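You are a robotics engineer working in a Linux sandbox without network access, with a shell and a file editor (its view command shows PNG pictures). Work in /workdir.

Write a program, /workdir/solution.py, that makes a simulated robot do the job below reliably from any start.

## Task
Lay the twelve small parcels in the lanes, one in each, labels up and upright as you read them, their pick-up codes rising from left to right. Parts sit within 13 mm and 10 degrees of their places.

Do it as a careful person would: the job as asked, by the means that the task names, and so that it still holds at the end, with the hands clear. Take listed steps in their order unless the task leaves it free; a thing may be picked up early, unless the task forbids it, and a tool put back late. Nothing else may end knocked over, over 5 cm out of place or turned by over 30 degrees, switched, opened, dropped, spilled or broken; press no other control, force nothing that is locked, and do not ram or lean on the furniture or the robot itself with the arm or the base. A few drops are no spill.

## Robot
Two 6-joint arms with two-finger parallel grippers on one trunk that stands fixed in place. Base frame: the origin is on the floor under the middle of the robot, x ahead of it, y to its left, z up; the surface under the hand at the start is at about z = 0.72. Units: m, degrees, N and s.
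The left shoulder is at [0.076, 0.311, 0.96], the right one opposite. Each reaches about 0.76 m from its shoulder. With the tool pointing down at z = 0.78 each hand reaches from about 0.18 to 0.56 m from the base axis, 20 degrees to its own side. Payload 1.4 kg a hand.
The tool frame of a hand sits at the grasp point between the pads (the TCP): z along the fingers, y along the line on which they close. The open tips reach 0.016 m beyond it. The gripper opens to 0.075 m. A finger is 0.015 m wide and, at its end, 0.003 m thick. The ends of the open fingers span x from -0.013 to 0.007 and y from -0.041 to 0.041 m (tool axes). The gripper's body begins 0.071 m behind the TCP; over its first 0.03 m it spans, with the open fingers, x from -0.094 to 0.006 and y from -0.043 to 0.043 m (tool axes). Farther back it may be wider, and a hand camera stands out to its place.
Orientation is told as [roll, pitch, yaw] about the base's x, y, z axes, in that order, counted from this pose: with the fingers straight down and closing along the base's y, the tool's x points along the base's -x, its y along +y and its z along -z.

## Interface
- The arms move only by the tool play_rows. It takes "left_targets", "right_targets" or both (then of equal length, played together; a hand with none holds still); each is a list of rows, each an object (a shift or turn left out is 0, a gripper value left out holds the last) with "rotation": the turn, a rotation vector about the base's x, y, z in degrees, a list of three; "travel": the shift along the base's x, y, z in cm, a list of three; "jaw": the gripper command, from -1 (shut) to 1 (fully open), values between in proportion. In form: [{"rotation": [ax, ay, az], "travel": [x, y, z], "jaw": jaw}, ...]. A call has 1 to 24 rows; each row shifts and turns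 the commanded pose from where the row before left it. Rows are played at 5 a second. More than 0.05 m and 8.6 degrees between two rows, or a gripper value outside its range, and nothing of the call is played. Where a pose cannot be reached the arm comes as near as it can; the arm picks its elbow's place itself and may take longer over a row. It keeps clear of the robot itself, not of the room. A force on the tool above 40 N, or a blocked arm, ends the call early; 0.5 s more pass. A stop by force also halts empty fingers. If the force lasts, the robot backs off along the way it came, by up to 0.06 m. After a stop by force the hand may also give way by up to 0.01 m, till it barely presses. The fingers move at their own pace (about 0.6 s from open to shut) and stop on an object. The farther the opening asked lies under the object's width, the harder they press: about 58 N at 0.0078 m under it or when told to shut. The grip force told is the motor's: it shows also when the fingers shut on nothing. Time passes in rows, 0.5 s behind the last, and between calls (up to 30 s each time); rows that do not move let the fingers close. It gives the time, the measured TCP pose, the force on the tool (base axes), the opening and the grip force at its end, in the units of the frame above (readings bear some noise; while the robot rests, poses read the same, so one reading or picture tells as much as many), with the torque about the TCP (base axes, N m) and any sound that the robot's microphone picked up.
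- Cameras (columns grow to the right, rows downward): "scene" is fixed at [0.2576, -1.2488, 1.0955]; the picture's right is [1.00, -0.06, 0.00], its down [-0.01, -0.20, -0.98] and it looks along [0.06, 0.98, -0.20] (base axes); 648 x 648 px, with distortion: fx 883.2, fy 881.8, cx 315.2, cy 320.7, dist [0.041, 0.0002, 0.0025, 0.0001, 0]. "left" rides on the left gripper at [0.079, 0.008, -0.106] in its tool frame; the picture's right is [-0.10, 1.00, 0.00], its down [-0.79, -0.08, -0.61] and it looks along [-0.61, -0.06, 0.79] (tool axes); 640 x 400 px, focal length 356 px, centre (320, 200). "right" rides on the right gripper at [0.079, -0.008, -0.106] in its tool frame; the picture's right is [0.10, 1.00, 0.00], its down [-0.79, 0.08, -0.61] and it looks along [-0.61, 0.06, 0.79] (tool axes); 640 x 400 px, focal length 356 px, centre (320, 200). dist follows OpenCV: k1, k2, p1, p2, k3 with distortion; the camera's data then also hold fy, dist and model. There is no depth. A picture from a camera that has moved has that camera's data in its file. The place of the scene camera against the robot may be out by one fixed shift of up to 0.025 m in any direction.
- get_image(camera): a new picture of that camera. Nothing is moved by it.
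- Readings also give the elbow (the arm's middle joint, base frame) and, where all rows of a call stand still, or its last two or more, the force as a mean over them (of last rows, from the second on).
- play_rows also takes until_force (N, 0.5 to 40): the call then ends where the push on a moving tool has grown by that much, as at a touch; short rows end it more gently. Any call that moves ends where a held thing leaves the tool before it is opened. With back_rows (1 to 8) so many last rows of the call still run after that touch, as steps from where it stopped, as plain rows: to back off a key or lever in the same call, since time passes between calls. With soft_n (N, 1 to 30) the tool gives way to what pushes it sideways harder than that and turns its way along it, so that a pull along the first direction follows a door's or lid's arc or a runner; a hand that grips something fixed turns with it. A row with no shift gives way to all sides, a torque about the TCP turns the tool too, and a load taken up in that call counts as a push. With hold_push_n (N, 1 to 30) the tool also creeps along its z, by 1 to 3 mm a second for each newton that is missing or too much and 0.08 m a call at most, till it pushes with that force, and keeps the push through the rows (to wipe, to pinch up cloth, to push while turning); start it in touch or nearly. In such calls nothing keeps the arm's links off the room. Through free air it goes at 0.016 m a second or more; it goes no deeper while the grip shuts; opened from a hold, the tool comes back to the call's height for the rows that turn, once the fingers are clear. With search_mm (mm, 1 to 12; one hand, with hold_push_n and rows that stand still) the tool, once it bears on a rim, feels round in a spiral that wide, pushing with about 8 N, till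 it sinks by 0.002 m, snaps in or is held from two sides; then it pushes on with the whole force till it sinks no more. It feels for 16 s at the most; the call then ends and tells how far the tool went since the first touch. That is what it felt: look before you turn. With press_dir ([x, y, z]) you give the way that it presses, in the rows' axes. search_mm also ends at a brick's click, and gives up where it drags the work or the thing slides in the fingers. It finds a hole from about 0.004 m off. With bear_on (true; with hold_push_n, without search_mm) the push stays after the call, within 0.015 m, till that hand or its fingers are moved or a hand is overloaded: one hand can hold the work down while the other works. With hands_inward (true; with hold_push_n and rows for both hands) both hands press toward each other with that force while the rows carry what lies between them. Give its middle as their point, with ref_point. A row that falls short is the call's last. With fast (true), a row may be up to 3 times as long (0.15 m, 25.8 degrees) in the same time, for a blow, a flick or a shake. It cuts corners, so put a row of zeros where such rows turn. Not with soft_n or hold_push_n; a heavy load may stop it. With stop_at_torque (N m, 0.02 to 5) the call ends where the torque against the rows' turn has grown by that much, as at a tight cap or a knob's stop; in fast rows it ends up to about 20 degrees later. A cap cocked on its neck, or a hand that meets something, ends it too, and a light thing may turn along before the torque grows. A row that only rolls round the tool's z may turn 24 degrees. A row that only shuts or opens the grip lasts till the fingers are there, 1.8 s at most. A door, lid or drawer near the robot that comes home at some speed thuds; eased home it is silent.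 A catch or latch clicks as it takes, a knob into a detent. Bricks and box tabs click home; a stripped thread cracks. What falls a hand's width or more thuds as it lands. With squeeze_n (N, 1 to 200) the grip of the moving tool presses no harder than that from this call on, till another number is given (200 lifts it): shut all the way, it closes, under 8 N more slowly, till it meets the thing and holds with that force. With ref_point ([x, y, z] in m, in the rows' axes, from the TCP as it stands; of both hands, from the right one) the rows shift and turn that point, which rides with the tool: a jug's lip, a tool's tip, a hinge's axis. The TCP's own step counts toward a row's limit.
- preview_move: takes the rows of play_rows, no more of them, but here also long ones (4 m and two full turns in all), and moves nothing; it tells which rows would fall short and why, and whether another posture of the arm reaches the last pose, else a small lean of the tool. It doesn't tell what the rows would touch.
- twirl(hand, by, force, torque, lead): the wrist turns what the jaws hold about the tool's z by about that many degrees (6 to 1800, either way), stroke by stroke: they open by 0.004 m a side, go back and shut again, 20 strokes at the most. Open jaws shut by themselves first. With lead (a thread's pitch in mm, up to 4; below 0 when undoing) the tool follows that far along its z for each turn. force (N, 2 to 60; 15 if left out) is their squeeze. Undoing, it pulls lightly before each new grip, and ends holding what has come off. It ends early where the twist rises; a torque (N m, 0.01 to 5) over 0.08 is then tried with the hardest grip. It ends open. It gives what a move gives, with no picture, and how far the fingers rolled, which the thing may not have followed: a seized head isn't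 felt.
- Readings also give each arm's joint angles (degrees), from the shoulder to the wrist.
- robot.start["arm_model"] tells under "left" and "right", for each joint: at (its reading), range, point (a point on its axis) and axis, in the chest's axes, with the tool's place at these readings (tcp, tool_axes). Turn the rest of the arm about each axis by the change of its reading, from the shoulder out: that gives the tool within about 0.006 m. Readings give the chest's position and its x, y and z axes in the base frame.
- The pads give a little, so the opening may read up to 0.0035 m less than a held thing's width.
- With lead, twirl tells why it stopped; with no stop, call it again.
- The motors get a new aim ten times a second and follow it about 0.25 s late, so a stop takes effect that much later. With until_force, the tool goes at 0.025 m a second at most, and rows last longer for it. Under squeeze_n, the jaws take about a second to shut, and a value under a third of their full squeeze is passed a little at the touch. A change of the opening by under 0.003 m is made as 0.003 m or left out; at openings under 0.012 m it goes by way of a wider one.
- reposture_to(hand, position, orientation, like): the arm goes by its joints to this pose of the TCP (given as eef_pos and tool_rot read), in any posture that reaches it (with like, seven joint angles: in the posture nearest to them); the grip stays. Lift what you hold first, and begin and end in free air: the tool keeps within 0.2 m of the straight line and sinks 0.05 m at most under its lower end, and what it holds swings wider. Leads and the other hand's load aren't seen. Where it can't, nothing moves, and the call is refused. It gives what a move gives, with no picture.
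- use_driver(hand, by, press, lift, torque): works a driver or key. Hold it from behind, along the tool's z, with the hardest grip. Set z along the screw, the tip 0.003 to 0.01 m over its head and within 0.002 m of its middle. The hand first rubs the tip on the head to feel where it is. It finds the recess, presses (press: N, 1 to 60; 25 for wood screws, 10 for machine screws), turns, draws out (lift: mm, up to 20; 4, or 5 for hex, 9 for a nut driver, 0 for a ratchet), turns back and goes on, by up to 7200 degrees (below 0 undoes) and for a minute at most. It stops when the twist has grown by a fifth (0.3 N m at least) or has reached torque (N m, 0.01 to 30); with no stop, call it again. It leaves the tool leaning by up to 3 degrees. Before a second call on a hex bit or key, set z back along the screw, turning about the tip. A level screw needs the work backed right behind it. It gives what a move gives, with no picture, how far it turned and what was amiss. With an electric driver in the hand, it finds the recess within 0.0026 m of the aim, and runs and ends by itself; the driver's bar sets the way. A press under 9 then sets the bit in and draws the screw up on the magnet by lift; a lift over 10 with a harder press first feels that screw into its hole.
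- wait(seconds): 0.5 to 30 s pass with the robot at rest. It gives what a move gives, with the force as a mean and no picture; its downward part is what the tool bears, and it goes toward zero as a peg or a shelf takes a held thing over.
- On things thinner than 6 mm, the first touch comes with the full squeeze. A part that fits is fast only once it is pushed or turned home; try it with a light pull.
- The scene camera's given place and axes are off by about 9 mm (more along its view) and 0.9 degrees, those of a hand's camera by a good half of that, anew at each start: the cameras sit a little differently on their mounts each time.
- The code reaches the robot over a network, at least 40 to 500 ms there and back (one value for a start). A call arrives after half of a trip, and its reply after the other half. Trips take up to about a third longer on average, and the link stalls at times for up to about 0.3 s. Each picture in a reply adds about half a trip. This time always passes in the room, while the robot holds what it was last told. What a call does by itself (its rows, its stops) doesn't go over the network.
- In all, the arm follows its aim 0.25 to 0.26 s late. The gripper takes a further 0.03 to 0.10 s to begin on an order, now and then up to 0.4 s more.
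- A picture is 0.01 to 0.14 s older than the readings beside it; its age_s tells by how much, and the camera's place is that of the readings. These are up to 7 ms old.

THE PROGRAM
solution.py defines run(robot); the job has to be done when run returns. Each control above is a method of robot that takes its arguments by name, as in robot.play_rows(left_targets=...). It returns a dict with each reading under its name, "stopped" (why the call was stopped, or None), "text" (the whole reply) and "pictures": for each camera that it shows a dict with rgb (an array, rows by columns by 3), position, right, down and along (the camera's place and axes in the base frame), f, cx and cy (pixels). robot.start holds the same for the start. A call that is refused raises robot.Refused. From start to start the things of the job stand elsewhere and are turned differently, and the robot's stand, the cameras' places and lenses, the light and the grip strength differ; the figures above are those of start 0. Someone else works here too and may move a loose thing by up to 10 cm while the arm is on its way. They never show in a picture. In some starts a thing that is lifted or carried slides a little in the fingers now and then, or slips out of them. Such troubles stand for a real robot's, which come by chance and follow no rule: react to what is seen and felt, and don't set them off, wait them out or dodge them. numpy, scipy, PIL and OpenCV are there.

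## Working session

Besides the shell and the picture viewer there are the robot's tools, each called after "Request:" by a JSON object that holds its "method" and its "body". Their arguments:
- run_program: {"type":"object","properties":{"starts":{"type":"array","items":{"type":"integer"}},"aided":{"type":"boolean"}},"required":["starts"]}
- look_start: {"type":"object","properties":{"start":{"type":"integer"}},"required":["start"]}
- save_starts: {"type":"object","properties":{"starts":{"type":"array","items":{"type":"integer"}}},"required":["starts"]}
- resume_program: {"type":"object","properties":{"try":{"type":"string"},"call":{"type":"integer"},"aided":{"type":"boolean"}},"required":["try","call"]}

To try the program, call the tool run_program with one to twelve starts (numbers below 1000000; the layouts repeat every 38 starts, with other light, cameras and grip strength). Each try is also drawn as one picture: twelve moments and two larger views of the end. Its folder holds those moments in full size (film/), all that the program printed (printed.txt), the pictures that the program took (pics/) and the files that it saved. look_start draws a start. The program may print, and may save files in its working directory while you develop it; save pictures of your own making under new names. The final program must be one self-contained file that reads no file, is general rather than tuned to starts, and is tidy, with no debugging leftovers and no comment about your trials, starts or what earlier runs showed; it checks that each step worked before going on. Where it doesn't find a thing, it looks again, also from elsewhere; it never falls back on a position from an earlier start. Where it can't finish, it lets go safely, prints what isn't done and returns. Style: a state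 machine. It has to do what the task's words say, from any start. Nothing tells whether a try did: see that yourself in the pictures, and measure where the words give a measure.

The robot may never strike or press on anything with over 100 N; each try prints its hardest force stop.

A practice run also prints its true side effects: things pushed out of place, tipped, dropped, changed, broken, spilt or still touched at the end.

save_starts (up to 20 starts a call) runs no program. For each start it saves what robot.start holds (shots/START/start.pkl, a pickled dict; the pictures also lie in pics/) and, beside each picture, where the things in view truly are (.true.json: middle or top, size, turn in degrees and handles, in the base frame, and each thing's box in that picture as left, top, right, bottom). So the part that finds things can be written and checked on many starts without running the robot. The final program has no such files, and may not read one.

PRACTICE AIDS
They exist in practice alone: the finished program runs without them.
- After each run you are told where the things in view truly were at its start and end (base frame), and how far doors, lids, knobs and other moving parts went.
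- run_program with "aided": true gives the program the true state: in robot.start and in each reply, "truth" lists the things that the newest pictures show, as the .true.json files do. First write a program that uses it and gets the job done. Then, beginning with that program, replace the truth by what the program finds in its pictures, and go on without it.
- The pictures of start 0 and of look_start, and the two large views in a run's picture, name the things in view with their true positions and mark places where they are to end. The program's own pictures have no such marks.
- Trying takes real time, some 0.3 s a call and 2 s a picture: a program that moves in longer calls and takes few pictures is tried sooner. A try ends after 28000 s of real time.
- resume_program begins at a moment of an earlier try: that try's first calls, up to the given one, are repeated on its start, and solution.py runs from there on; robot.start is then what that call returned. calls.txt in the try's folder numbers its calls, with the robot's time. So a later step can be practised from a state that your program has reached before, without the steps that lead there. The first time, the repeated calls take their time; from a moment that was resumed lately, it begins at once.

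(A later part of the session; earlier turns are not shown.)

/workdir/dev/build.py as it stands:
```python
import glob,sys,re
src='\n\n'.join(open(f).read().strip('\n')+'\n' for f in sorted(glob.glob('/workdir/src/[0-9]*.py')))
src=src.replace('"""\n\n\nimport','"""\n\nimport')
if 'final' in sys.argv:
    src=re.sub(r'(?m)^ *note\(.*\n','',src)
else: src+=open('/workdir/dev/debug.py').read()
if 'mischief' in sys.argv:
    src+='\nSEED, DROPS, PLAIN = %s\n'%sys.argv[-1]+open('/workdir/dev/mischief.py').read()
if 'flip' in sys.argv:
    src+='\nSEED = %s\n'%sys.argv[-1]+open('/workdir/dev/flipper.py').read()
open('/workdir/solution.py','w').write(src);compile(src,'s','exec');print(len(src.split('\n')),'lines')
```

```bash
cd /workdir && python dev/build.py final && sed -n 1,520p solution.py
```

```text
2151 lines
"""Lays twelve small parcels in the lanes of a rack, labels up, their codes rising from left to right.

The job is a state machine (class Job, at the end of the file):

    ORIENT     finds the rack
    SURVEY     calibrates the arms on the rack, finds the parcels and reads their codes
    CHOOSE     picks the next move; after a last survey with nothing to do it leads to FINISH
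    LIFT_OUT   brings a parcel forward between both hands if no grip reaches it
    INSPECT    looks at the chosen parcel again, as it may have been moved
    PICK_UP    grips and lifts it
    HAND_OVER  turns it from hand to hand if its label is not up
    ROUTE      finds a place for a parcel that is already in hand
    SET_DOWN   lays it in its lane or on a resting place
    CHECK      sees where it has come to lie
    RECOVER    frees the hands after a slip, a miss or a touch
    FINISH     lets go, clears the hands away and tells what is left undone
"""

import collections
import contextlib
import enum
import functools
import itertools
import math
from dataclasses import dataclass, replace

import cv2
import numpy as np
from scipy.spatial.transform import Rotation

# ----------------------------------------------------------------------------
# Geometry. Poses are 4 x 4 matrices; lengths are in metres, angles in degrees.
#
# Table frame:  origin on the table top under the middle of the rack, x away
#               from the robot, y to the left, z up.
# Hand frame:   at the grasp point; z up the fingers, y the closing line, the
#               camera on the -x side.
# Parcel frame: at its middle; z out of the labelled face, x to the head of
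#               the writing.
# ----------------------------------------------------------------------------

SIDE = {"left": 1, "right": -1}
TABLE_HEIGHT = 0.72
TABLE_FRONT, TABLE_END, WALL = -0.2956, 0.549, 0.128

LANES = 12
LANE_PITCH = 0.072
LANE_FLOOR = 0.012
RACK_END = 0.438
RACK_FRONT, RACK_BACK = -0.094, 0.073
DIVIDER_TOP, DIVIDER_HALF = 0.020, 0.0036
SIGN_FOOT, SIGN_HEAD = (-0.0930, 0.0020), (-0.0730, 0.0170)  # x, z of the sloped strip
SIGN_RED = (-0.438, 0.307)                                   # y span of its red part


def shift(x=0.0, y=0.0, z=0.0):
    pose = np.eye(4)
    pose[:3, 3] = x, y, z
    return pose


def turn(axis, degrees):
    i, j = {"x": (1, 2), "y": (2, 0), "z": (0, 1)}[axis]
    c, s = math.cos(math.radians(degrees)), math.sin(math.radians(degrees))
    pose = np.eye(4)
    pose[i, i], pose[i, j], pose[j, i], pose[j, j] = c, -s, s, c
    return pose


def nudge(six):
    """The pose of a shift and a rotation vector."""
    pose = shift(*six[:3])
    pose[:3, :3] = cv2.Rodrigues(np.radians(six[3:6]))[0]
    return pose


def inverse(pose):
    back = np.eye(4)
    back[:3, :3] = pose[:3, :3].T
    back[:3, 3] = -pose[:3, :3].T @ pose[:3, 3]
    return back


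def apply(pose, points):
    """Points under one pose, or a list of points under each of many poses."""
    origin = pose[:3, 3] if pose.ndim == 2 else pose[..., None, :3, 3]
    return np.asarray(points) @ pose[..., :3, :3].swapaxes(-1, -2) + origin


def between(start, end):
    """The shift and the rotation vector from one pose to another, in their common frame."""
    twist = Rotation.from_matrix(end[:3, :3] @ start[:3, :3].T).as_rotvec(degrees=True)
    return np.r_[end[:3, 3] - start[:3, 3], twist]


def moved(pose, six):
    """The counterpart of `between`."""
    out = nudge(six) @ pose
    out[:3, 3] = pose[:3, 3] + six[:3]
    return out


def relative(start, end):
    """The shift and the rotation vector from one pose to another, along the first one's axes."""
    return between(np.eye(4), inverse(start) @ end)


def apart(a, b):
    """The distance and the angle between two poses."""
    six = between(a, b)
    return np.linalg.norm(six[:3]), np.linalg.norm(six[3:])


def heading(pose):
    return math.degrees(math.atan2(pose[1, 0], pose[0, 0]))


def levelled(pose):
    return shift(*pose[:3, 3]) @ turn("z", heading(pose))


def other_hand(hand):
    return "left" if hand == "right" else "right"


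def lane_y(lane):
    return ((LANES - 1) / 2 - lane) * LANE_PITCH


# ----------------------------------------------------------------------------
# Arm kinematics, in the frame of the arm's own shoulder
# ----------------------------------------------------------------------------

SHOULDER = {hand: shift(0.06, 0.3 * side, 0.96) for hand, side in SIDE.items()}
JOINT_LOW = np.array([-148.0, -88.0, 22.0, -88.0, -88.0, -118.0])
JOINT_HIGH = np.array([148.0, 118.0, 175.0, 88.0, 88.0, 118.0])
SHOULDER_OUT, UPPER_ARM, FOREARM, ELBOW_CRANK, WRIST = 0.02, 0.264, 0.245, 0.06, 0.074
WRIST_IN_HAND = np.array([0.044, 0.0, 0.1663])


def forward(q):
    return (turn("z", q[0]) @ shift(x=SHOULDER_OUT) @ turn("y", q[1]) @ shift(z=UPPER_ARM)
            @ turn("y", q[2] - 90) @ shift(FOREARM, 0, ELBOW_CRANK) @ turn("y", q[3] - 90)
            @ shift(z=-WRIST) @ turn("x", q[4]) @ turn("z", q[5]) @ shift(*-WRIST_IN_HAND))


def joints_for(poses):
    """The joint angles for one pose of the hand or many; beyond its reach the arm is stretched."""
    x, y, z = np.moveaxis(poses[..., :3, :3] @ WRIST_IN_HAND + poses[..., :3, 3], -1, 0)
    swing = np.arctan2(y, x)
    cos, sin = np.cos(swing)[..., None], np.sin(swing)[..., None]
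    ahead = cos * poses[..., 0, :3] + sin * poses[..., 1, :3]
    aside = cos * poses[..., 1, :3] - sin * poses[..., 0, :3]
    pitch = np.arctan2(ahead[..., 2], poses[..., 2, 2])
    out = np.hypot(x, y) - SHOULDER_OUT + WRIST * np.sin(pitch)
    up = z + WRIST * np.cos(pitch)
    forearm = math.hypot(FOREARM, ELBOW_CRANK)
    bend = np.arccos(np.clip((out ** 2 + up ** 2 - UPPER_ARM ** 2 - forearm ** 2)
                             / (2 * UPPER_ARM * forearm), -1, 1))
    lift = np.arctan2(out, up) - np.arctan2(forearm * np.sin(bend), UPPER_ARM + forearm * np.cos(bend))
    elbow = bend + math.atan2(ELBOW_CRANK, FOREARM)
    return np.degrees(np.stack([swing, lift, elbow, pitch + math.pi - lift - elbow,
                                np.arcsin(np.clip(-aside[..., 2], -1, 1)),
                                np.arctan2(aside[..., 0], aside[..., 1])], axis=-1))


def joint_room(q):
    return np.minimum(q - JOINT_LOW, JOINT_HIGH - q).min(axis=-1)


# ----------------------------------------------------------------------------
# Pictures from the hand cameras
# ----------------------------------------------------------------------------

def camera_mount(side):
    along = np.array([0.609, -0.0598 * side, -0.7909])
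    right = np.array([0.0975 * side, 0.9952, 0.0])
    mount = shift(-0.0798, 0.0078 * side, 0.1066)
    mount[:3, :3] = Rotation.from_matrix(np.c_[right, np.cross(along, right), along]).as_matrix()
    return mount


CAMERA_MOUNT = {hand: camera_mount(side) for hand, side in SIDE.items()}

# Corners of the left finger, y counted from its pad.
FINGER = np.array([[-0.007, 0.0, -0.016], [0.007, 0.0, -0.016], [-0.007, 0.003, -0.016],
                   [-0.007, 0.0, 0.070], [0.060, 0.0, 0.060], [0.094, 0.0, 0.070],
                   [-0.007, 0.028, 0.055], [0.060, 0.028, 0.060]])
FINGERTIP = np.array([-0.005, 0.0017, -0.016])
GRIPPER_ROW = 318  # below this row a picture shows the gripper's body
UNSEEN = -9        # the pixel given for a point behind the camera


class View:
    """A picture and the true pose of the camera that took it."""

    def __init__(self, hand, picture, gap):
        self.hand, self.gap, self.rgb = hand, gap, picture["rgb"]
        self.lens = np.array([[picture["f"], 0, picture["cx"] - 0.5],
                              [0, picture["f"], picture["cy"] - 0.5], [0, 0, 1]])
        told = shift(*picture["position"])
        told[:3, :3] = Rotation.from_matrix(
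            np.c_[picture["right"], picture["down"], picture["along"]]).as_matrix()
        self.joints = joints_for(inverse(SHOULDER[hand]) @ told @ inverse(CAMERA_MOUNT[hand]))
        self.slack = np.zeros(6)
        self.pose = self.grey = None

    def place(self, calibration):
        self.pose = calibration.camera_pose(self)

    def hide_gripper(self, mount, margin, fingers=(1, -1)):
        """Prepares the grey picture, with NaN where the gripper is seen."""
        self.grey = self.rgb.mean(axis=2, dtype=np.float32)
        self.grey[GRIPPER_ROW:] = np.nan
        for side in fingers:
            corners = (FINGER + [0, self.gap / 2, 0]) * [1, side, 1]
            self.grey[self.silhouette(corners, mount, margin)] = np.nan

    @property
    def colour(self):
        return np.where(np.isnan(self.grey)[..., None], np.float32(np.nan), self.rgb)

    def silhouette(self, corners, pose=None, margin=0):
        """The pixels that a convex body covers, and so many more round it."""
        covered, pixels = np.zeros(self.rgb.shape[:2], np.uint8), self.pixels(corners, pose)
        if (pixels != UNSEEN).all():
            outline = cv2.convexHull(pixels.astype(np.int32))
            cv2.fillConvexPoly(covered, outline, 1)
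            cv2.polylines(covered, [outline], True, 1, 2 * margin)
        return covered > 0

    @property
    def eye(self):
        return self.pose[:3, 3]

    def pixels(self, points, pose=None):
        """Where points are seen; with `pose`, points of the frame in which the camera has it."""
        local = apply(inverse(self.pose if pose is None else pose), points) @ self.lens.T
        depth = local[..., 2:]
        return np.where(depth > 0.02, local[..., :2] / np.maximum(depth, 0.02), UNSEEN)

    def rays(self, pixels):
        return np.c_[pixels, np.ones(len(pixels))] @ np.linalg.inv(self.lens).T @ self.pose[:3, :3].T

    def ground(self, height):
        """For each pixel, the point at which its ray comes down to this height."""
        rays = self.rays(np.indices(self.rgb.shape[:2])[::-1].reshape(2, -1).T)
        points = self.eye + rays * (height - self.eye[2]) / np.minimum(rays[:, 2:], -1e-6)
        return points.reshape(self.rgb.shape)

    def sample(self, image, points):
        """The values of one of this view's images at a two-dimensional array of points."""
        return cv2.remap(image, self.pixels(points).astype(np.float32), None, cv2.INTER_LINEAR,
                         borderValue=(np.nan,) * 3)

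    def red(self):
        """1 where the red of the rack's strip is seen, 0 elsewhere, NaN on the gripper."""
        colour = cv2.GaussianBlur(self.colour, (3, 3), 0)
        share = (colour[..., 0] - colour[..., 1]) / (colour.sum(axis=2) + 20)
        return np.where(np.isnan(share), np.nan, share > 0.26).astype(np.float32)


# ----------------------------------------------------------------------------
# Calibration: the rack's known edges tell where the arms truly are
# ----------------------------------------------------------------------------

class Calibration:
    """Maps between what the motors read and true poses in the table frame.

    Its values are the rack's x, y and turn before the robot and, for each arm,
    the shoulder's pose (6), five joint zeros, the sag of two wrist joints and
    the camera's seat on its mount (6).
    """

    ARM_GUESS = np.r_[np.zeros(4), -0.5, 0.0, 1.1, -0.5, np.zeros(3), -1.2, -0.8, np.zeros(6)]
    ARM_SPREAD = np.r_[[0.01] * 3, [1.5] * 3, 0.7, 0.7, 2.5, 2.5, 4.0, 0.5, 0.7,
                       0.004, 0.004, 0.006, [0.5] * 3]
    VIEW_SPREAD = np.r_[[0.0004] * 3, [0.08] * 3]

    def __init__(self, rack_x=0.0, rack_y=0.0):
        self.guess = np.r_[rack_x, rack_y, 0.0, self.ARM_GUESS, self.ARM_GUESS]
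        self.spread = np.r_[0.05, 0.08, 3.0, self.ARM_SPREAD, self.ARM_SPREAD]
        self.adopt(self.guess.copy())

    def adopt(self, values):
        self.values = values
        self.arm = dict(zip(SIDE, values[3:].reshape(2, -1)))
        self.base = turn("z", -values[2]) @ shift(-values[0], -values[1], -TABLE_HEIGHT)
        self.shoulder = {hand: self.base @ SHOULDER[hand] @ nudge(self.arm[hand][:6]) for hand in SIDE}
        self.from_table = {hand: inverse(pose) for hand, pose in self.shoulder.items()}

    def mount(self, hand):
        return moved(CAMERA_MOUNT[hand], self.arm[hand][13:])

    def joint_error(self, hand, q):
        arm, pitch = self.arm[hand], np.radians(q[..., 1:4].sum(axis=-1) - 180)
        error = np.zeros_like(q) + np.r_[0.0, arm[6:11]]
        error[..., 3] += arm[11] * np.sin(pitch)
        error[..., 4] += arm[12] * np.sin(np.radians(q[..., 4])) * np.cos(pitch)
        return error

    def hand_pose(self, hand, q):
        return self.shoulder[hand] @ forward(q + self.joint_error(hand, q))

    def camera_pose(self, view):
        return moved(self.hand_pose(view.hand, view.joints) @ self.mount(view.hand), view.slack)

    def joints(self, hand, pose):
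        """The readings of the joints at which the hand truly has this pose."""
        q = joints_for(self.from_table[hand] @ pose)
        return q - self.joint_error(hand, q - self.joint_error(hand, q))

    def fit(self, views):
        """Fits all values to the views, from coarse to fine; tells whether they agree."""
        stages = [(strip_sides, 0.060, 12.0), (strip_sides, 0.020, 3.0), (strip_outline, 0.020, 3.0),
                  (rack_edges, 0.016, 2.0), (rack_edges, 0.006, 1.0), (rack_edges, 0.003, 0.6)]
        tips = fingertips(views)
        for view in views:
            view.hide_gripper(self.mount(view.hand), 22)
            view.place(self)
        for finder, reach, scatter in stages:
            sightings = [finder(view, reach) for view in views]
            for softness in (6.0, 3.0, 1.5, 1.0, 1.0):
                misses = self.improve(views, sightings, tips, scatter * softness)
        return all(sum((abs(miss) < 1.0).sum() for view, miss in zip(views, misses)
                       if view.hand == hand) > 300 for hand in SIDE)

    def improve(self, views, sightings, tips, scatter):
        """One robust Gauss-Newton step; returns each view's misses in pixels."""
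        count = len(self.values)
        spread = np.r_[self.spread, np.tile(self.VIEW_SPREAD, len(views))]
        offset = np.r_[self.values - self.guess, np.ravel([view.slack for view in views])]
        normal, gradient = np.eye(len(spread)), offset / spread
        slopes = self.slopes(lambda: [between(view.pose, self.camera_pose(view)) for view in views])
        misses = []
        for index, (view, (points, alongs, pixels)) in enumerate(zip(views, sightings)):
            rays = view.rays(pixels)
            rays *= view.lens[0, 0] / np.linalg.norm(rays, axis=1, keepdims=True)
            planes = np.cross(points - view.eye, alongs)
            lengths = np.linalg.norm(planes, axis=1, keepdims=True)
            miss = (rays * planes / lengths).sum(axis=1)
            by_pose = np.c_[np.cross(rays, alongs), np.radians(np.cross(rays, planes))] / lengths
            slope = np.zeros((len(miss), len(spread)))
            slope[:, :count] = by_pose @ slopes[index]
            slope[:, count + 6 * index:count + 6 * index + 6] = by_pose * self.VIEW_SPREAD
            weight = 0.5 / scatter ** 2 / (1 + (miss / scatter) ** 2) ** 2
            normal += slope.T @ (slope * weight[:, None])
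            gradient += slope.T @ (miss * weight)
            misses.append(miss)
        miss = self.tip_misses(tips)
        slope = self.slopes(lambda: self.tip_misses(tips) - miss)
        weight = 1 / (1 + (miss / scatter / 3) ** 2) ** 2
        normal[:count, :count] += slope.T @ (slope * weight[:, None])
        gradient[:count] += slope.T @ (miss * weight)
        step = -np.linalg.solve(normal, gradient) * spread
        self.adopt(self.values + step[:count])
        for view, slack in zip(views, step[count:].reshape(-1, 6)):
            view.slack += slack
            view.place(self)
        return misses

    def slopes(self, change):
        """How a result changes when each value changes by its spread; values on the last axis."""
        values, columns = self.values, []
        for step in 1e-3 * np.diag(self.spread):
            self.adopt(values + step)
            columns.append(np.array(change()) / 1e-3)
        self.adopt(values)
        return np.stack(columns, axis=-1)

    def tip_misses(self, tips):
        return np.ravel([view.pixels(point, self.mount(view.hand)) - pixel
                         for view, point, pixel in tips])


def fingertips(views):
    """Finds the fingertips, which stay dark while the scene changes: (view, point, pixel) each."""
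    tips = []
    for hand, wide in itertools.product(SIDE, (False, True)):
        alike = [view for view in views if view.hand == hand and (view.gap > 0.07) == wide]
        if len(alike) < 2:
            continue
        brightest = np.max([view.rgb[:220].mean(axis=2) for view in alike], axis=0)
        _, blobs = cv2.connectedComponents((brightest < 0.5 * np.median(brightest)).astype(np.uint8))
        pixels = []
        for blob in np.flatnonzero(np.bincount(blobs[-1])[1:] > 15) + 1:
            rows, columns = np.nonzero(blobs == blob)
            pixels.append((columns[rows < rows[0] + 3].mean(), rows[0] - 0.5))
        if len(pixels) == 2:
            tips += [(alike[0], (FINGERTIP + [0, alike[0].gap / 2, 0]) * [1, side, 1], pixel)
                     for side, pixel in zip((-1, 1), sorted(pixels))]
    return tips


X_AXIS, Y_AXIS = np.eye(3)[:2]
SIGN_SLOPE = np.array([SIGN_HEAD[0] - SIGN_FOOT[0], 0, SIGN_HEAD[1] - SIGN_FOOT[1]])
SIGN_SLOPE /= np.linalg.norm(SIGN_SLOPE)
SCAN_STEP = 0.0005


def scan(view, image, points, along, across, reach):
    """Profiles of an image across an edge at the given points, and the offsets they cover."""
    offsets = np.arange(-round(reach / SCAN_STEP), round(reach / SCAN_STEP) + 1) * SCAN_STEP
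    lines = points[:, None] + offsets[:, None] * across
    profiles = np.mean([view.sample(image, lines + aside * along)
                        for aside in (-0.002, -0.001, 0, 0.001, 0.002)], axis=0)
    return profiles, offsets


def sighting(view, points, along, across, offsets, found):
    """Points of an edge, its direction there and the pixels at which it was seen."""
    seen = view.pixels(points + offsets[:, None] * across)
    return points[found], np.tile(along, (found.sum(), 1)), seen[found]


def together(parts):
    return tuple(np.concatenate(column) for column in zip(*parts))


def red_border(view, red, points, along, outward, reach, blank):
    """Where the red ends going outward, if a stretch without red is in view beyond."""
    profiles, offsets = scan(view, red, points, along, outward, reach + blank)
    last = profiles.shape[1] - 1 - np.argmax(profiles[:, ::-1] > 0.5, axis=1)
    beyond = last[:, None] + np.arange(1, round(blank / SCAN_STEP))
    padded = np.pad(profiles, ((0, 0), (0, beyond.shape[1] + 1)), constant_values=np.nan)
    found = ~np.isnan(np.take_along_axis(padded, beyond, axis=1)).any(axis=1)
    return sighting(view, points, along, outward, offsets[last], found)


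def strip_line(x_z, ys):
    return np.c_[np.full(len(ys), x_z[0]), ys, np.full(len(ys), x_z[1])]


def strip_sides(view, reach):
    red, ys = view.red(), np.arange(SIGN_RED[0], SIGN_RED[1], 0.015)
    return together([
        red_border(view, red, strip_line(SIGN_FOOT, ys), Y_AXIS, -SIGN_SLOPE, reach, 0.006),
        red_border(view, red, strip_line(SIGN_HEAD, ys), Y_AXIS, SIGN_SLOPE, reach, 0.006)])


def strip_outline(view, reach):
    red, parts = view.red(), [strip_sides(view, reach)]
    for y, outward in zip(SIGN_RED, (-Y_AXIS, Y_AXIS)):
        points = strip_line(SIGN_FOOT, [y]) + np.linspace(0.005, 0.020, 8)[:, None] * SIGN_SLOPE
        parts.append(red_border(view, red, points, SIGN_SLOPE, outward, 0.12, 0.035))
    return together(parts)


def brightness_edge(view, image, points, along, across, reach, half_width=None):
    """Finds a rise in brightness along `across`, or a bright bar of the given half width."""
    bar = round((half_width or 0) / SCAN_STEP)
    profiles, offsets = scan(view, image, points, along, across, reach + (bar + 5) * SCAN_STEP)
    level = np.log(profiles + 15)
    rise = sum(level[:, 4 + k:level.shape[1] - 4 + k] - level[:, 4 - k:level.shape[1] - 4 - k]
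               for k in (1, 2, 3)) / 3
    if bar:
        up, down = np.maximum(rise[:, :-2 * bar], 0), np.maximum(-rise[:, 2 * bar:], 0)
        rise = np.sqrt(up * down)
    offsets = offsets[4 + bar:len(offsets) - 4 - bar]
    found = ~np.isnan(rise).any(axis=1)
    rise = np.nan_to_num(rise)
    peak = np.argmax(rise[:, 1:-1], axis=1) + 1
    before, top, after = (rise[np.arange(len(rise)), peak + k] for k in (-1, 0, 1))
    found &= (top > 0.025) & (top > before) & (top > after)
    fine = (before - after) / np.minimum(2 * (before + after - 2 * top), -1e-6)
    return sighting(view, points, along, across, offsets[peak] + fine * SCAN_STEP, found)


def rack_edges(view, reach):
    green = np.ascontiguousarray(view.colour[..., 1])
    ys = np.arange(-RACK_END + 0.01, RACK_END, 0.015)
    bars = np.array([[x, lane_y(lane - 0.5), DIVIDER_TOP] for lane in range(LANES + 1)
                     for x in np.arange(-0.052, 0.05, 0.012)])
    bars = bars[abs(bars[:, 1] - view.eye[1]) < 0.8 * view.eye[2]]
    front = strip_line((TABLE_FRONT, 0), np.arange(-TABLE_END + 0.02, TABLE_END, 0.015))
    parts = [brightness_edge(view, green, front, Y_AXIS, X_AXIS, reach)]
    if len(bars):
        parts.append(brightness_edge(view, green, bars, X_AXIS, Y_AXIS, reach, DIVIDER_HALF))
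    if reach > 0.004:
        return together(parts + [strip_outline(view, reach)])
    for x_z, outward in ((SIGN_FOOT, -SIGN_SLOPE), (SIGN_HEAD, SIGN_SLOPE)):
        parts.append(brightness_edge(view, green, strip_line(x_z, ys), Y_AXIS, outward, reach))
    return together(parts)


def locate_rack(views):
    """The rack's rough x and y before the robot from one view of each hand, or None."""
    strips = {}
    for view in views:
        view.place(Calibration())
        view.hide_gripper(CAMERA_MOUNT[view.hand], 0)
        rays = view.rays(np.argwhere(view.red() > 0.5)[:, ::-1])
        rays = rays[rays[:, 2] < -0.3]
        points = view.eye + rays * ((SIGN_HEAD[1] / 2 - view.eye[2]) / rays[:, 2:])
        if len(points) < 300:
            return None
        nearest = np.percentile(points[:, 0], 10)
        strips[view.hand] = points[points[:, 0] < nearest + 0.09]
    x = np.mean([np.median(points[:, 0]) for points in strips.values()])
    ends = np.percentile(strips["left"][:, 1], 99.5) + np.percentile(strips["right"][:, 1], 0.5)
    return x - (SIGN_FOOT[0] + SIGN_HEAD[0]) / 2, (ends - sum(SIGN_RED)) / 2


# ----------------------------------------------------------------------------
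# Code labels: a model of their print, and finding, reading and following them.
# A label's frame lies at its middle and is turned like its parcel's.
# ----------------------------------------------------------------------------

def arc(u, v, half_width, half_height, start, end):
    angles = np.radians(np.linspace(start, end, 16))
    return list(zip(u + half_width * np.cos(angles), v + half_height * np.sin(angles)))


# For each digit its width and its pen strokes, in millimetres from its middle.
DIGITS = [
    (9.15, [arc(0.1, 3.9, 2.7, 2.8, 0, 180) + arc(0.1, -3.7, 2.7, 2.8, 180, 360) + [(2.8, 3.9)]]),
    (6.65, [[(-2.1, 5.4), (0.8, 6.7), (0.8, -6.5)]]),
    (8.65, [arc(0.2, 3.9, 2.7, 2.8, 185, -30) + [(-2.4, -5.8), (-2.4, -6.5), (3.0, -6.5)]]),
    (8.50, [arc(0.0, 3.8, 2.6, 2.9, 175, -100), arc(0.0, -3.0, 2.7, 3.6, 100, -175)]),
    (8.75, [[(1.5, -6.5), (1.5, 6.7), (1.0, 6.7), (-3.2, -2.4), (3.2, -2.4)]]),
```

```bash
cd /workdir && sed -n 520,1080p solution.py
```

```text
    (8.75, [[(1.5, -6.5), (1.5, 6.7), (1.0, 6.7), (-3.2, -2.4), (3.2, -2.4)]]),
    (8.60, [[(2.5, 6.7), (-2.0, 6.7), (-2.3, 0.2)], arc(0.1, -2.4, 2.8, 4.2, 140, -170)]),
    (8.85, [arc(0.3, 4.0, 2.7, 2.7, 10, 180) + arc(0.3, -2.8, 2.7, 3.8, 180, 540)]),
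    (6.80, [[(-2.4, 6.7), (2.2, 6.7), (-0.9, -6.5)]]),
    (8.80, [arc(0.0, 3.7, 2.6, 3.0, 0, 360), arc(0.0, -3.0, 2.8, 3.6, 0, 360)]),
    (8.85, [arc(-0.2, -3.8, 2.7, 2.7, 190, 360) + arc(-0.2, 3.0, 2.7, 3.8, 0, 360)])]
CODE_LENGTH = 4
PEN = 1.55
FINE = 10           # drawing points to the millimetre
LABEL_SIZE = (42, 29)
DIGIT_ROWS = slice(6, 23)
PATCH_STEP = 0.0005


def plane_grid(columns, rows, step):
    """Points of the plane z = 0, laid out like a picture whose top is toward +x."""
    across, down = np.meshgrid(np.arange(columns) - (columns - 1) / 2, np.arange(rows) - (rows - 1) / 2)
    return np.dstack([-down, -across, 0 * down]) * step


def drawn(points):
    return np.round((np.array(points) * [1, -1] + np.array(LABEL_SIZE) / 2) * FINE).astype(np.int32)


def draw_digit(sheet, digit, u):
    for stroke in DIGITS[digit][1]:
        cv2.polylines(sheet, [drawn(np.add(stroke, [u, 0]))], False, 0.0, round(PEN * FINE))


def digit_places(digits):
    widths = np.array([width for width, _ in DIGITS])[digits]
    return widths.cumsum(axis=-1) - widths / 2 - widths.sum(axis=-1, keepdims=True) / 2


def standard(patch):
    return (patch - patch.mean()) / (patch.std() + 1e-6)


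def reduced(sheet, step, blur):
    size = tuple(round(side * 0.001 / step) for side in LABEL_SIZE)
    return cv2.resize(cv2.GaussianBlur(sheet, (0, 0), blur * FINE), size, interpolation=cv2.INTER_AREA)


@functools.cache
def label_print(code, step=PATCH_STEP):
    """The look of a label with these digits, or, for None, of any label."""
    sheet = np.ones((LABEL_SIZE[1] * FINE, LABEL_SIZE[0] * FINE), np.float32)
    cv2.rectangle(sheet, *drawn([(-19.2, 13.2), (-9.2, 10.0)]), 0.6, -1)
    cv2.rectangle(sheet, *drawn([(-6.5, 13.3), (18.9, 9.9)]), 0.45, -1)
    cv2.line(sheet, *drawn([(-17.2, -11.2), (17.2, -11.2)]), 0.0, round(4.1 * FINE))
    cv2.rectangle(sheet, *drawn([(-16.0, -10.1), (16.0, -12.3)]), 0.5, -1)
    if code is None:
        cv2.rectangle(sheet, *drawn([(-15.5, 7.5), (15.5, -7.3)]), 0.6, -1)
    else:
        for digit, u in zip(code, digit_places(list(code))):
            draw_digit(sheet, digit, u)
    return standard(reduced(sheet, step, 0.8))


@functools.cache
def code_book():
    """All codes, and for each the ink of its digits at one point to the millimetre."""
    codes = np.array(list(itertools.product(range(10), repeat=CODE_LENGTH)))
    places = np.round(digit_places(codes) * 4).astype(int)
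    ink = np.zeros((len(codes), DIGIT_ROWS.stop - DIGIT_ROWS.start, LABEL_SIZE[0]), np.float32)
    for digit, place in set(zip(codes.ravel(), places.ravel())):
        sheet = np.ones((LABEL_SIZE[1] * FINE, LABEL_SIZE[0] * FINE), np.float32)
        draw_digit(sheet, digit, place / 4)
        having = ((codes == digit) & (places == place)).any(axis=1)
        ink[having] += reduced(sheet, 0.001, 0.8)[DIGIT_ROWS]
    ink = ink[:, :, 2:-2].reshape(len(codes), -1)
    ink -= ink.mean(axis=1, keepdims=True)
    return codes, ink / np.linalg.norm(ink, axis=1, keepdims=True)


PRINT_SCALE = 0.988  # of a real label against its drawing
LABEL_GRID = plane_grid(2 * LABEL_SIZE[0], 2 * LABEL_SIZE[1], PRINT_SCALE * PATCH_STEP)
VIEW_PLAY = 0.0010
LEAST_DETAIL = 1.7  # cosine of the slant over the distance, below which print is too coarse

# How far a label may be from a guess: when first found, when lying, between the fingers.
UNKNOWN = np.array([0.012, 0.012, 0.025, 12.0, 12.0, 10.0])
LYING = np.array([0.005, 0.005, 0.008, 4.0, 4.0, 8.0])
HELD = np.array([0.008, 0.001, 0.005, 1.0, 8.0, 1.5])


def unshaded(patch, step):
    """A patch's brightness as a share of the paper's white nearby, which shadows do not change."""
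    patch = cv2.GaussianBlur(patch, (0, 0), 0.0004 / step)
    paper = cv2.morphologyEx(patch, cv2.MORPH_CLOSE, np.ones([round(0.006 / step) | 1] * 2))
    return patch / (cv2.GaussianBlur(paper, (0, 0), 0.0015 / step) + 5)


def label_patch(view, pose, detail=LEAST_DETAIL):
    """The label's area as a view shows it, or None if it is not plainly in view."""
    eye = apply(inverse(pose), view.eye)
    if eye[2] < detail * (eye @ eye):
        return None
    patch = view.sample(view.grey, apply(pose, LABEL_GRID))
    return None if np.isnan(patch).any() else standard(unshaded(patch, PATCH_STEP))


def align_label(views, code, guess, spread=LYING, rounds=8):
    """Fits a label's pose to the views; returns it and each view's likeness, up to 1.

    The unknowns, each as a share of its spread, are the pose's offset from the guess
    and a small shift for each view, since no camera's pose is known exactly.
    """
    model, points = label_print(code), LABEL_GRID.reshape(-1, 3)
    offset, likeness = np.zeros(6 + 2 * len(views)), np.zeros(len(views))
    for _ in range(rounds):
        pose = guess @ nudge(offset[:6] * spread)
        normal, gradient = np.eye(len(offset)), offset.copy()
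        for index, view in enumerate(views):
            own = np.r_[:6, 6 + 2 * index, 7 + 2 * index]
            patch = label_patch(view, pose @ shift(*offset[own[6:]] * VIEW_PLAY))
            likeness[index] = 0.0 if patch is None else (patch * model).mean()
            if likeness[index] <= 0:
                continue
            down, across = (slope.ravel() for slope in np.gradient(patch + model, 2 * PATCH_STEP))
            sight = points - apply(inverse(pose), view.eye)
            deeper = (down * sight[:, 0] + across * sight[:, 1]) / sight[:, 2]
            by_shift = np.c_[-down, -across, deeper]
            by_pose = np.c_[by_shift, np.radians(np.cross(points, by_shift))]
            slope = np.c_[by_pose * spread, by_shift[:, :2] * VIEW_PLAY]
            weight = 0.02 * likeness[index] ** 2 / (1.05 - likeness[index])
            normal[np.ix_(own, own)] += weight * slope.T @ slope
            gradient[own] += weight * slope.T @ (patch - model).ravel()
        offset -= np.linalg.solve(normal, gradient)
    return pose, likeness


def read_label(view, guess):
    """Reads a label and fits its pose by turns; returns its likeness, its code and its pose."""
    codes, ink = code_book()
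    best = 0.0, None, align_label([view], None, guess, UNKNOWN, 6)[0]
    for _ in range(4):
        patch, readings = label_patch(view, best[2]), [best]
        if patch is None:
            break
        digits = cv2.resize(patch, LABEL_SIZE, interpolation=cv2.INTER_AREA)[DIGIT_ROWS, 2:-2]
        for code in map(tuple, codes[np.argsort(-ink @ digits.ravel())[:2]].tolist()):
            pose, likeness = align_label([view], code, best[2], UNKNOWN, 5)
            readings.append((likeness[0], code, pose))
        best = likest(readings)
        if best[0] < max(0.6, readings[0][0] + 0.003):
            break
    return best


def likest(readings):
    return max(readings, key=lambda reading: reading[0])


def turned_matches(plan, model, least):
    """Peaks of a plan view's likeness with a model at any turn: (row, column, turn), best first."""
    model = standard(model[1 - model.shape[0] % 2:, 1 - model.shape[1] % 2:])
    size = int(math.hypot(*model.shape)) | 1
    padded = np.zeros((size, size, 2), np.float32)
    top, left = (size - model.shape[0]) // 2, (size - model.shape[1]) // 2
    padded[top:top + model.shape[0], left:left + model.shape[1]] = np.dstack([model, 1 + 0 * model])
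    known = np.nan_to_num(plan, nan=np.nanmedian(plan))
    scores = np.zeros((36, *plan.shape), np.float32)
    for index in range(18):
        spin = cv2.getRotationMatrix2D((size // 2, size // 2), 10.0 * index, 1)
        pattern, area = cv2.split(cv2.warpAffine(padded, spin, (size, size)))
        pattern = (pattern - area * pattern.sum() / area.sum()) / area.sum()
        mean, square = (cv2.filter2D(image, -1, area / area.sum()) for image in (known, known ** 2))
        contrast = np.sqrt(np.maximum(square - mean ** 2, 0) + (0.05 * mean) ** 2 + 1e-3)
        scores[index] = cv2.filter2D(known, -1, pattern) / contrast
        scores[index + 18] = cv2.filter2D(known, -1, pattern[::-1, ::-1]) / contrast
    around = np.array([cv2.dilate(score, np.ones((5, 5))) for score in scores])
    around = np.maximum(around, np.maximum(np.roll(around, 1, axis=0), np.roll(around, -1, axis=0)))
    turns, rows, columns = np.nonzero((scores == around) & (scores > least) & ~np.isnan(plan))
    return np.c_[rows, columns, 10 * turns][np.argsort(-scores[turns, rows, columns])]


RECOGNISED = 0.74
DIGIT_GRID = plane_grid(*LABEL_SIZE, 0.001)[DIGIT_ROWS, 2:-2].reshape(-1, 3)
SEARCH_STEP = 0.0014


def spot_labels(view, plane, size):
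    """The labels in one view within `size` round a plane's origin: (likeness, code, pose) each."""
    grid = plane_grid(round(size[1] / SEARCH_STEP), round(size[0] / SEARCH_STEP), SEARCH_STEP)
    plan = view.sample(cv2.GaussianBlur(view.grey, (0, 0), 0.6), apply(plane, grid))
    sight = apply(inverse(plane), view.eye) - grid
    plan[sight[..., 2] < LEAST_DETAIL * (sight ** 2).sum(axis=2)] = np.nan
    rows, columns = np.nonzero(~np.isnan(plan))
    if len(rows) < 2000:
        return []
    window = np.s_[rows.min():rows.max(), columns.min():columns.max()]
    matches = turned_matches(cv2.GaussianBlur(plan[window], (0, 0), 0.6),
                             label_print(None, SEARCH_STEP)[1:-1, 1:-1], 0.4)
    guesses = [plane @ shift(*grid[window][row, column]) @ turn("z", angle) @ shift(y=aside)
               for row, column, angle in matches[:400] for aside in (-0.001, 0.001)]
    if not guesses:
        return []
    digits = view.sample(view.grey, np.array([apply(guess, DIGIT_GRID) for guess in guesses]))
    digits = np.nan_to_num([standard(row) for row in digits]) / math.sqrt(len(DIGIT_GRID))
    promise = (digits @ code_book()[1].T).max(axis=1)
    found = []
    for index in np.argsort(-promise)[:16]:
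        if promise[index] > 0.5 and all(apart(guesses[index], pose)[0] > 0.03 for *_, pose in found):
            reading = read_label(view, guesses[index])
            if reading[0] > RECOGNISED:
                found.append(reading)
    return found


def fuse_label(views, first, code, pose):
    """Settles a label seen in one view with all others; returns its pose and the agreeing views."""
    sight = (pose[:3, 3] - first.eye) / (pose[2, 3] - first.eye[2])
    others = [view for view in views if view is not first and label_patch(view, pose) is not None]
    depths = [shift(*sight * rise) @ pose for rise in np.arange(-0.012, 0.0125, 0.0015)]
    best = max(depths, key=lambda guess: (align_label(others, code, guess, rounds=1)[1] ** 3).sum())
    best, likeness = align_label([first] + others, code, best)
    agreeing = [view for view, like in zip([first] + others, likeness) if like > 0.6]
    return (align_label(agreeing, code, best)[0], agreeing) if len(agreeing) > 1 else (pose, [first])


def follow_label(view, code, guess):
    """Looks for a known label near a guess; returns its pose, or None."""
    grid = plane_grid(81, 71, 0.001)
    plan = unshaded(np.nan_to_num(view.sample(view.grey, apply(guess, grid))), 0.001)
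    for row, column, angle in turned_matches(plan, label_print(code, 0.001), 0.4)[:3]:
        start = guess @ shift(*grid[row, column]) @ turn("z", angle)
        pose, likeness = align_label([view], code, start)
        if likeness[0] > RECOGNISED:
            return pose
    return None


def held_label(view, code, guess):
    """Looks for the label of a held parcel, which may have slid or tipped between the pads."""
    grid, matches = plane_grid(LABEL_SIZE[0] + 4, LABEL_SIZE[1] + 70, 0.001), []
    for tilt, rise in itertools.product(range(-28, 29, 4), np.arange(-0.018, 0.019, 0.003)):
        plane = guess @ shift(z=rise) @ turn("y", tilt)
        strip = unshaded(np.nan_to_num(view.sample(view.grey, apply(plane, grid))), 0.001)
        scores = cv2.matchTemplate(strip, label_print(code, 0.001), cv2.TM_CCOEFF_NORMED)
        _, score, _, (column, row) = cv2.minMaxLoc(scores)
        matches.append((score, plane @ shift(0.001 * (35 - row), 0.001 * (2 - column))))
    pose, likeness = align_label([view], code, max(matches, key=lambda match: match[0])[1], HELD)
    return pose if likeness[0] > RECOGNISED else None


# ----------------------------------------------------------------------------
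# Parcels
# ----------------------------------------------------------------------------

MAILER_SIZE = (0.124, 0.056)   # length and width of the largest
BOX_SIZE = (0.116, 0.052, 0.036)   # of a carton, and of a mailer without its flaps
HEIGHTS = (0.024, 0.046)       # of the flattest and the thickest parcel
NARROWEST = 0.0445             # what is narrower than this lies on its side
STEEPEST = 50                  # and so does one whose label is tilted more than this
MAILER_LABEL = 0.0265          # from a mailer's middle to its code label
CARTON_LABEL = 0.0205          # from a carton's foot to its code label
ROUNDING = 0.0014              # how far a carton's round edges lie inside its box's outline
CORNERS = np.array(list(itertools.product((-0.5, 0.5), repeat=3)))


def on_table(points, margin=0.0):
    x, y = points[..., 0], points[..., 1]
    return (x > TABLE_FRONT + margin) & (x < WALL - margin) & (abs(y) < TABLE_END - margin)


def floor_under(pose):
    """The height of what a level parcel at this pose rests on."""
    if abs(pose[0, 3]) > RACK_BACK or abs(pose[1, 3]) > RACK_END:
        return 0.0
    lanes = np.floor(apply(pose, CORNERS * [0.10, 0.04, 0])[:, 1] / LANE_PITCH)
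    return DIVIDER_TOP if np.ptp(lanes) else LANE_FLOOR


@dataclass(eq=False)
class Parcel:
    pose: np.ndarray
    size: np.ndarray
    carton: bool
    code: tuple = None
    slant: float = 0.0   # of the label on a bulging mailer
    sightings: int = 0

    @property
    def face_up(self):
        return self.pose[2, 2] > 0

    @property
    def on_side(self):
        return self.code is None and self.size[1] < NARROWEST

    @property
    def flat(self):
        """Whether it lies level on the table or on a lane's floor."""
        return abs(self.pose[2, 2]) > 0.9999 and self.seat[2, 3] < LANE_FLOOR + 0.001

    @property
    def label(self):
        """The label's pose on the parcel."""
        back = self.size[0] / 2 - CARTON_LABEL if self.carton else MAILER_LABEL
        return shift(-back, 0, self.size[2] / 2) @ turn("y", self.slant)

    @property
    def seat(self):
        return self.pose @ turn("x", 0 if self.face_up else 180) @ shift(z=-self.size[2] / 2)

    @property
    def mark(self):
        """The point to look at: the label, or the middle of the back."""
        return (self.pose @ self.label if self.face_up else self.seat @ shift(z=self.size[2]))[:3, 3]

    def covers(self, points, margin):
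        local = abs(apply(inverse(self.pose), points))
        return (local[..., :2] < self.size[:2] / 2 + margin).all(axis=-1)

    def turned(self):
        """The parcel as it will be once turned over or, if it is on its side, by a quarter."""
        size = (self.size[0], MAILER_SIZE[1], self.size[1]) if self.on_side else self.size
        return Parcel(self.pose, np.array(size), self.carton)

    def gauge(self, width):
        """Takes the width that the fingers found; with it, it may prove to lie on another face."""
        seat, was_on_side = self.seat, self.on_side
        self.size[1] = width
        if self.on_side != was_on_side:
            self.size[2] = BOX_SIZE[1 if self.on_side else 2]
            self.pose = seat @ shift(z=self.size[2] / 2) @ turn("x", 180)

    def locate(self, label, trust):
        """Takes its pose from its label's.

        If that fits with lying level on its floor, it does, and what is left over
        refines its height and its label's slant.
        """
        self.pose = label @ inverse(self.label)
        floor, level = floor_under(self.pose), levelled(label)
        roll, pitch = relative(level, label)[3:5]
        rise = label[2, 3] - floor - self.size[2]
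        if abs(roll) < 4.5 and abs(pitch - self.slant) < 5.5 and abs(rise) < 0.007:
            self.size[2] += trust * rise
            self.slant += trust * (pitch - self.slant)
            level[2, 3] = floor + self.size[2]
            self.pose = level @ turn("y", self.slant) @ inverse(self.label)


def tints(view):
    """A view's red over green, green over blue and brightness, as logarithms."""
    red, green, blue = cv2.split(np.log(cv2.GaussianBlur(view.colour, (3, 3), 0) + 4))
    return np.array([red - green, green - blue, (red + green + blue) / 3])


def brown(view):
    """1 where a view shows brown card, 0 elsewhere, NaN on the gripper."""
    warm, yellow = (tint - np.nanmedian(tint) for tint in tints(view)[:2])
    card = (yellow > 0.25) & (warm > 0.1) & (warm < 0.15 + yellow)
    return np.where(np.isnan(warm), np.nan, card).astype(np.float32)


def evened(tint, points, bare):
    """A tint without its grain and without the slow drift that it shows on the bare pixels."""
    levels = np.clip(128 + 500 * np.nan_to_num(tint - np.nanmedian(tint[bare])), 0, 255)
    tint = (cv2.medianBlur(levels.astype(np.uint8), 9) - 128.0) / 500
    x, y = np.moveaxis(points[..., :2] - points[bare].mean(axis=0)[:2], -1, 0) / 0.2
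    terms = np.stack([np.ones_like(x), x, y, x * x, y * y], axis=-1)
    known, seen, drift = terms[bare][::20], tint[bare][::20], np.zeros(5)
    for _ in range(4):
        weighted = known.T / (1 + ((seen - known @ drift) / 0.008) ** 2) ** 2
        drift = np.linalg.solve(weighted @ known + 30 * np.eye(5), weighted @ seen)
    return tint - terms @ drift


def wrapping(view, known):
    """1 where a view shows something unknown, 0 on the bare table and rack, NaN elsewhere."""
    points = view.ground(0.008)
    past_ends = abs(points[..., 1]) > RACK_END + 0.006
    off_strip, off_rack = abs(points[..., 0] + 0.083) > 0.017, abs(points[..., 0] + 0.01) > 0.09
    judged = on_table(view.ground(0.0), 0.016) & (off_strip | past_ends) & ~np.isnan(view.grey)
    for parcel in known:
        judged &= ~view.silhouette(apply(parcel.pose, CORNERS * (parcel.size + 0.004)))
    table = judged & (off_rack | past_ends)
    if table.sum() < 3000:
        return np.full(judged.shape, np.nan, np.float32)
    warm, yellow, bright = tints(view)
    yellow = evened(yellow, points, table)
    warm = evened(warm + 0.22 * np.minimum(yellow, 0), points, judged)   # the lanes are purplish
    dark = cv2.medianBlur((bright < np.nanpercentile(bright[judged], 85) - 0.95).astype(np.uint8), 5)
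    odd = (abs(warm - 0.016) > 0.029) | (abs(yellow + 0.07) > 0.092) | dark
    return np.where(judged, odd, np.nan).astype(np.float32)


def outline_edges(view, pose, size):
    """The edges of a box that form its outline in a view: middle in box units, axis, way out."""
    eye = apply(inverse(pose), view.eye)
    for axis, first, second in ((0, 1, 2), (1, 2, 0), (2, 0, 1)):
        for signs in itertools.product((-1, 1), repeat=2):
            facing = [sign * eye[k] > size[k] / 2 for sign, k in zip(signs, (first, second))]
            if facing[0] != facing[1]:
                middle = np.zeros(3)
                middle[[first, second]] = np.array(signs) / 2
                outward = np.cross(np.eye(3)[axis], eye - middle * size)
                yield middle, axis, outward / np.linalg.norm(outward) * np.sign(outward @ middle)


def fit_box(masks, pose, size, size_spread):
    """Fits a lying box to its silhouettes {view: mask}.

    Returns its pose and size, and the shares of its sides and of its ends that fit.
    """
    guess, spread = np.r_[pose[:2, 3], 0.0, size], np.r_[0.02, 0.02, 20.0, [size_spread] * 3]
    floor, lie, values = pose[2, 3] - size[2] / 2, shift(*-pose[:3, 3]) @ pose, guess.copy()
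    for reach in (0.014, 0.010, 0.007, 0.006, 0.005, 0.005):
        size = values[3:]
        pose = shift(*values[:2], floor + size[2] / 2) @ turn("z", values[2]) @ lie
        slopes, misses, fitting, tried = [np.zeros((0, 6))], [[]], np.zeros(2), np.zeros(2)
        for view, mask in masks.items():
            for middle, axis, outward in outline_edges(view, pose, size):
                count = round(size[axis] / 0.006)
                units = middle + np.linspace(-0.4, 0.4, count)[:, None] * np.eye(3)[axis]
                points, way = apply(pose, units * size), pose[:3, :3] @ outward
                profiles, offsets = scan(view, mask, points, pose[:3, axis], way, reach + 0.002)
                drops = profiles[:, :-8] - profiles[:, 8:]
                seen = ~np.isnan(drops).any(axis=1)
                found = seen & (np.nan_to_num(drops).max(axis=1) > 0.6)
                weights = np.maximum(drops[found], 0) ** 4
                misses.append(weights @ offsets[4:-4] / weights.sum(axis=1) + ROUNDING)
                swing = np.radians(np.cross(points - pose[:3, 3], way)[:, 2])
                slopes.append(np.c_[np.tile(way[:2], (count, 1)), swing,
                                    units * outward + [0, 0, way[2] / 2]][found] * spread)
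                fitting[min(axis, 1)] += np.exp(-(misses[-1] / 0.004) ** 2).sum()
                tried[min(axis, 1)] += seen.sum()
        slope, miss = np.concatenate(slopes), np.concatenate(misses)
        step = np.zeros(6)
        for scatter in (reach, reach / 2, reach / 4):
            weight = 1 / (scatter * (1 + ((miss - slope @ step) / scatter) ** 2)) ** 2 / 4
            step = np.linalg.solve(np.eye(6) + slope.T @ (slope * weight[:, None]),
                                   slope.T @ (miss * weight) - (values - guess) / spread)
        values = values + step * spread
    return pose, size, fitting / np.maximum(tried, [20, 6])


VOTE_STEP = 0.004
VOTE_GRID = plane_grid(290, 120, VOTE_STEP) + [-0.088, 0, 0.022]


def vote_plan(masks, known):
    """A plan view of where the masks agree on something, bridged where none of them can tell."""
    votes = np.array([view.sample(mask, VOTE_GRID) for view, mask in masks.items()])
    total, count = np.nansum(votes, axis=0), (~np.isnan(votes)).sum(axis=0).astype(np.float32)
    for sums in (total, count):
        sums += 0.2 * cv2.GaussianBlur(sums, (3, 15), 0)
    plan = (total / np.maximum(count, 1e-3)) ** 2
    plan[~on_table(VOTE_GRID)] = 0
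    for parcel in known:
        plan[parcel.covers(VOTE_GRID, 0.004)] = 0
    return plan


def spot_unlabelled(masks, known, carton):
    """The parcels in the masks {view: mask} that are none of the known ones, taken as face down."""
    model = np.pad(np.ones([round(side / VOTE_STEP) for side in BOX_SIZE[:2]]), 3)
    plan = vote_plan(masks, known)
    matches, fits, found = turned_matches(plan, model, 0.4), [], []
    for row, column, angle in matches[matches[:, 2] < 180][:10]:
        seat = shift(*VOTE_GRID[row, column, :2]) @ turn("z", angle)
        for size, handicap in ((np.array(BOX_SIZE), 0.0), (np.array(BOX_SIZE)[[0, 2, 1]], 0.05)):
            guess = shift(z=floor_under(seat) + size[2] / 2) @ seat @ turn("x", 180)
            pose, size, shares = fit_box(masks, guess, size, 0.006)
            fits.append((shares.mean() - handicap, Parcel(pose, size, carton)))
    for share, parcel in sorted(fits, key=lambda fit: -fit[0]):
        alone = not any(other.covers(parcel.pose[:3, 3], 0.012) for other in known + found)
        if alone and parcel.size[0] > 0.095 and on_table(parcel.mark, 0.012):
            solid = plan[parcel.covers(VOTE_GRID, 0.0)].mean() > 0.75
            if share > (0.3 if solid and not carton else 0.4):
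                found.append(parcel)
    return found[:LANES - len(known)]


def unexplained(views, parcels):
    """The point about which the most is seen that is none of these parcels."""
    plan = cv2.blur(vote_plan({view: wrapping(view, parcels) for view in views}, parcels), (15, 15))
    return VOTE_GRID[np.unravel_index(plan.argmax(), plan.shape)]


def labelled_parcel(masks, code, label):
    """A new parcel for a label; masks holds the brown of the views that show it."""
    beside_tape = apply(label, plane_grid(2, 1, 0.037) + plane_grid(1, 5, 0.001) + [0.0215, 0, 0])
    carton = np.nanmean([view.sample(mask, beside_tape) for view, mask in masks.items()]) > 0.3
    height = np.clip(label[2, 3] - floor_under(label @ shift(x=MAILER_LABEL)), *HEIGHTS)
    slant = 0.0 if carton else np.clip(relative(levelled(label), label)[4], -4, 4)
    return Parcel(label, np.r_[BOX_SIZE[:2] if carton else MAILER_SIZE, height], carton, code, slant)


def labels_at(views, height):
    """The labels at about this height over the table: (likeness, code, pose, view) each."""
    return [(*label, view) for view in views
            for label in spot_labels(view, shift(-0.088, 0, height), (0.44, 1.14))]


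def labels_about(views, point, leans):
    """The same for the labels near a point that have one of these leans (height, tilt)."""
    planes = [shift(*point[:2], height) @ turn("z", way) @ turn("y", tilt)
              for height, tilt in leans for way in range(0, 360, 45)]
    labels = [(*label, view) for view in views for plane in planes
              for label in spot_labels(view, plane, (0.16, 0.16))]
    return [label for label in labels if label[2][2, 2] > math.cos(math.radians(STEEPEST))]


def same_spot(view, seen, point):
    """Whether what a view has seen lies at a point; it is less sure of its depth."""
    sight = (seen - view.eye) / np.linalg.norm(seen - view.eye)
    return np.linalg.norm(np.cross(point - seen, sight)) < 0.022 and abs((point - seen) @ sight) < 0.045


def agreed_labels(views, labels):
    """Merges the sightings of each label: {code: (pose, views that show it, views that read it)}."""
    agreed = {}
    while labels:
        _, _, pose, first = likest(labels)
        near = [same_spot(view, other[:3, 3], pose[:3, 3]) for _, _, other, view in labels]
        votes = collections.defaultdict(dict)
        for likeness, code, _, view in itertools.compress(labels, near):
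            votes[code][view] = max(likeness - RECOGNISED, votes[code].get(view, 0))
        labels = list(itertools.compress(labels, np.logical_not(near)))
        code = max(votes, key=lambda code: sum(votes[code].values()))
        if code not in agreed:
            agreed[code] = *fuse_label(views, first, code, pose), votes[code]
    return agreed


def find_parcels(views, labels, known):
    """The parcels that the views show; those of known codes {code: parcel} are brought up to date."""
    masks, found = {view: brown(view) for view in views}, {}
    for code, (pose, showing, reading) in agreed_labels(views, labels).items():
        own_masks = {view: masks[view] for view in showing}
        found[code] = known.get(code) or labelled_parcel(own_masks, code, pose)
        found[code].locate(pose, trust=0.2)
        found[code].sightings = min(len(showing), len(reading))
    parcels = list(found.values())[:LANES]
    if len(parcels) < LANES:
        parcels += spot_unlabelled(masks, parcels, carton=True)
    if len(parcels) < LANES:
        masks = {view: wrapping(view, parcels) for view in views}
        parcels += spot_unlabelled(masks, parcels, carton=False)
    return parcels


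# ----------------------------------------------------------------------------
# Free space: where a hand can be, and the ways between such poses
# ----------------------------------------------------------------------------

WIDEST = 0.075         # the gripper's opening
CARRY_HEIGHT = 0.115   # of the grasp point, with a parcel clear above all others

# Up a finger: z, its thickness there and how far it reaches along x.
FINGER_LEVELS = [(-0.016, 0.0030, 0.007), (-0.003, 0.0050, 0.018), (0.010, 0.0073, 0.030),
                 (0.022, 0.0120, 0.045), (0.034, 0.0175, 0.065), (0.048, 0.0240, 0.095)]
# Balls (x, y, z, radius) round the gripper's body, its camera and the wrist.
BODY_BALLS = np.array([[x, y, z, 0.012] for x in (-0.002, 0.090) for y in (-0.04, 0.04)
                       for z in (0.075, 0.100)] + [[-0.086, 0, 0.110, 0.024], [*WRIST_IN_HAND, 0.05]])
WRIST_MOTOR = (0.076, -0.012, 0.036)  # ahead of the wrist, above it, radius; it does not roll
```

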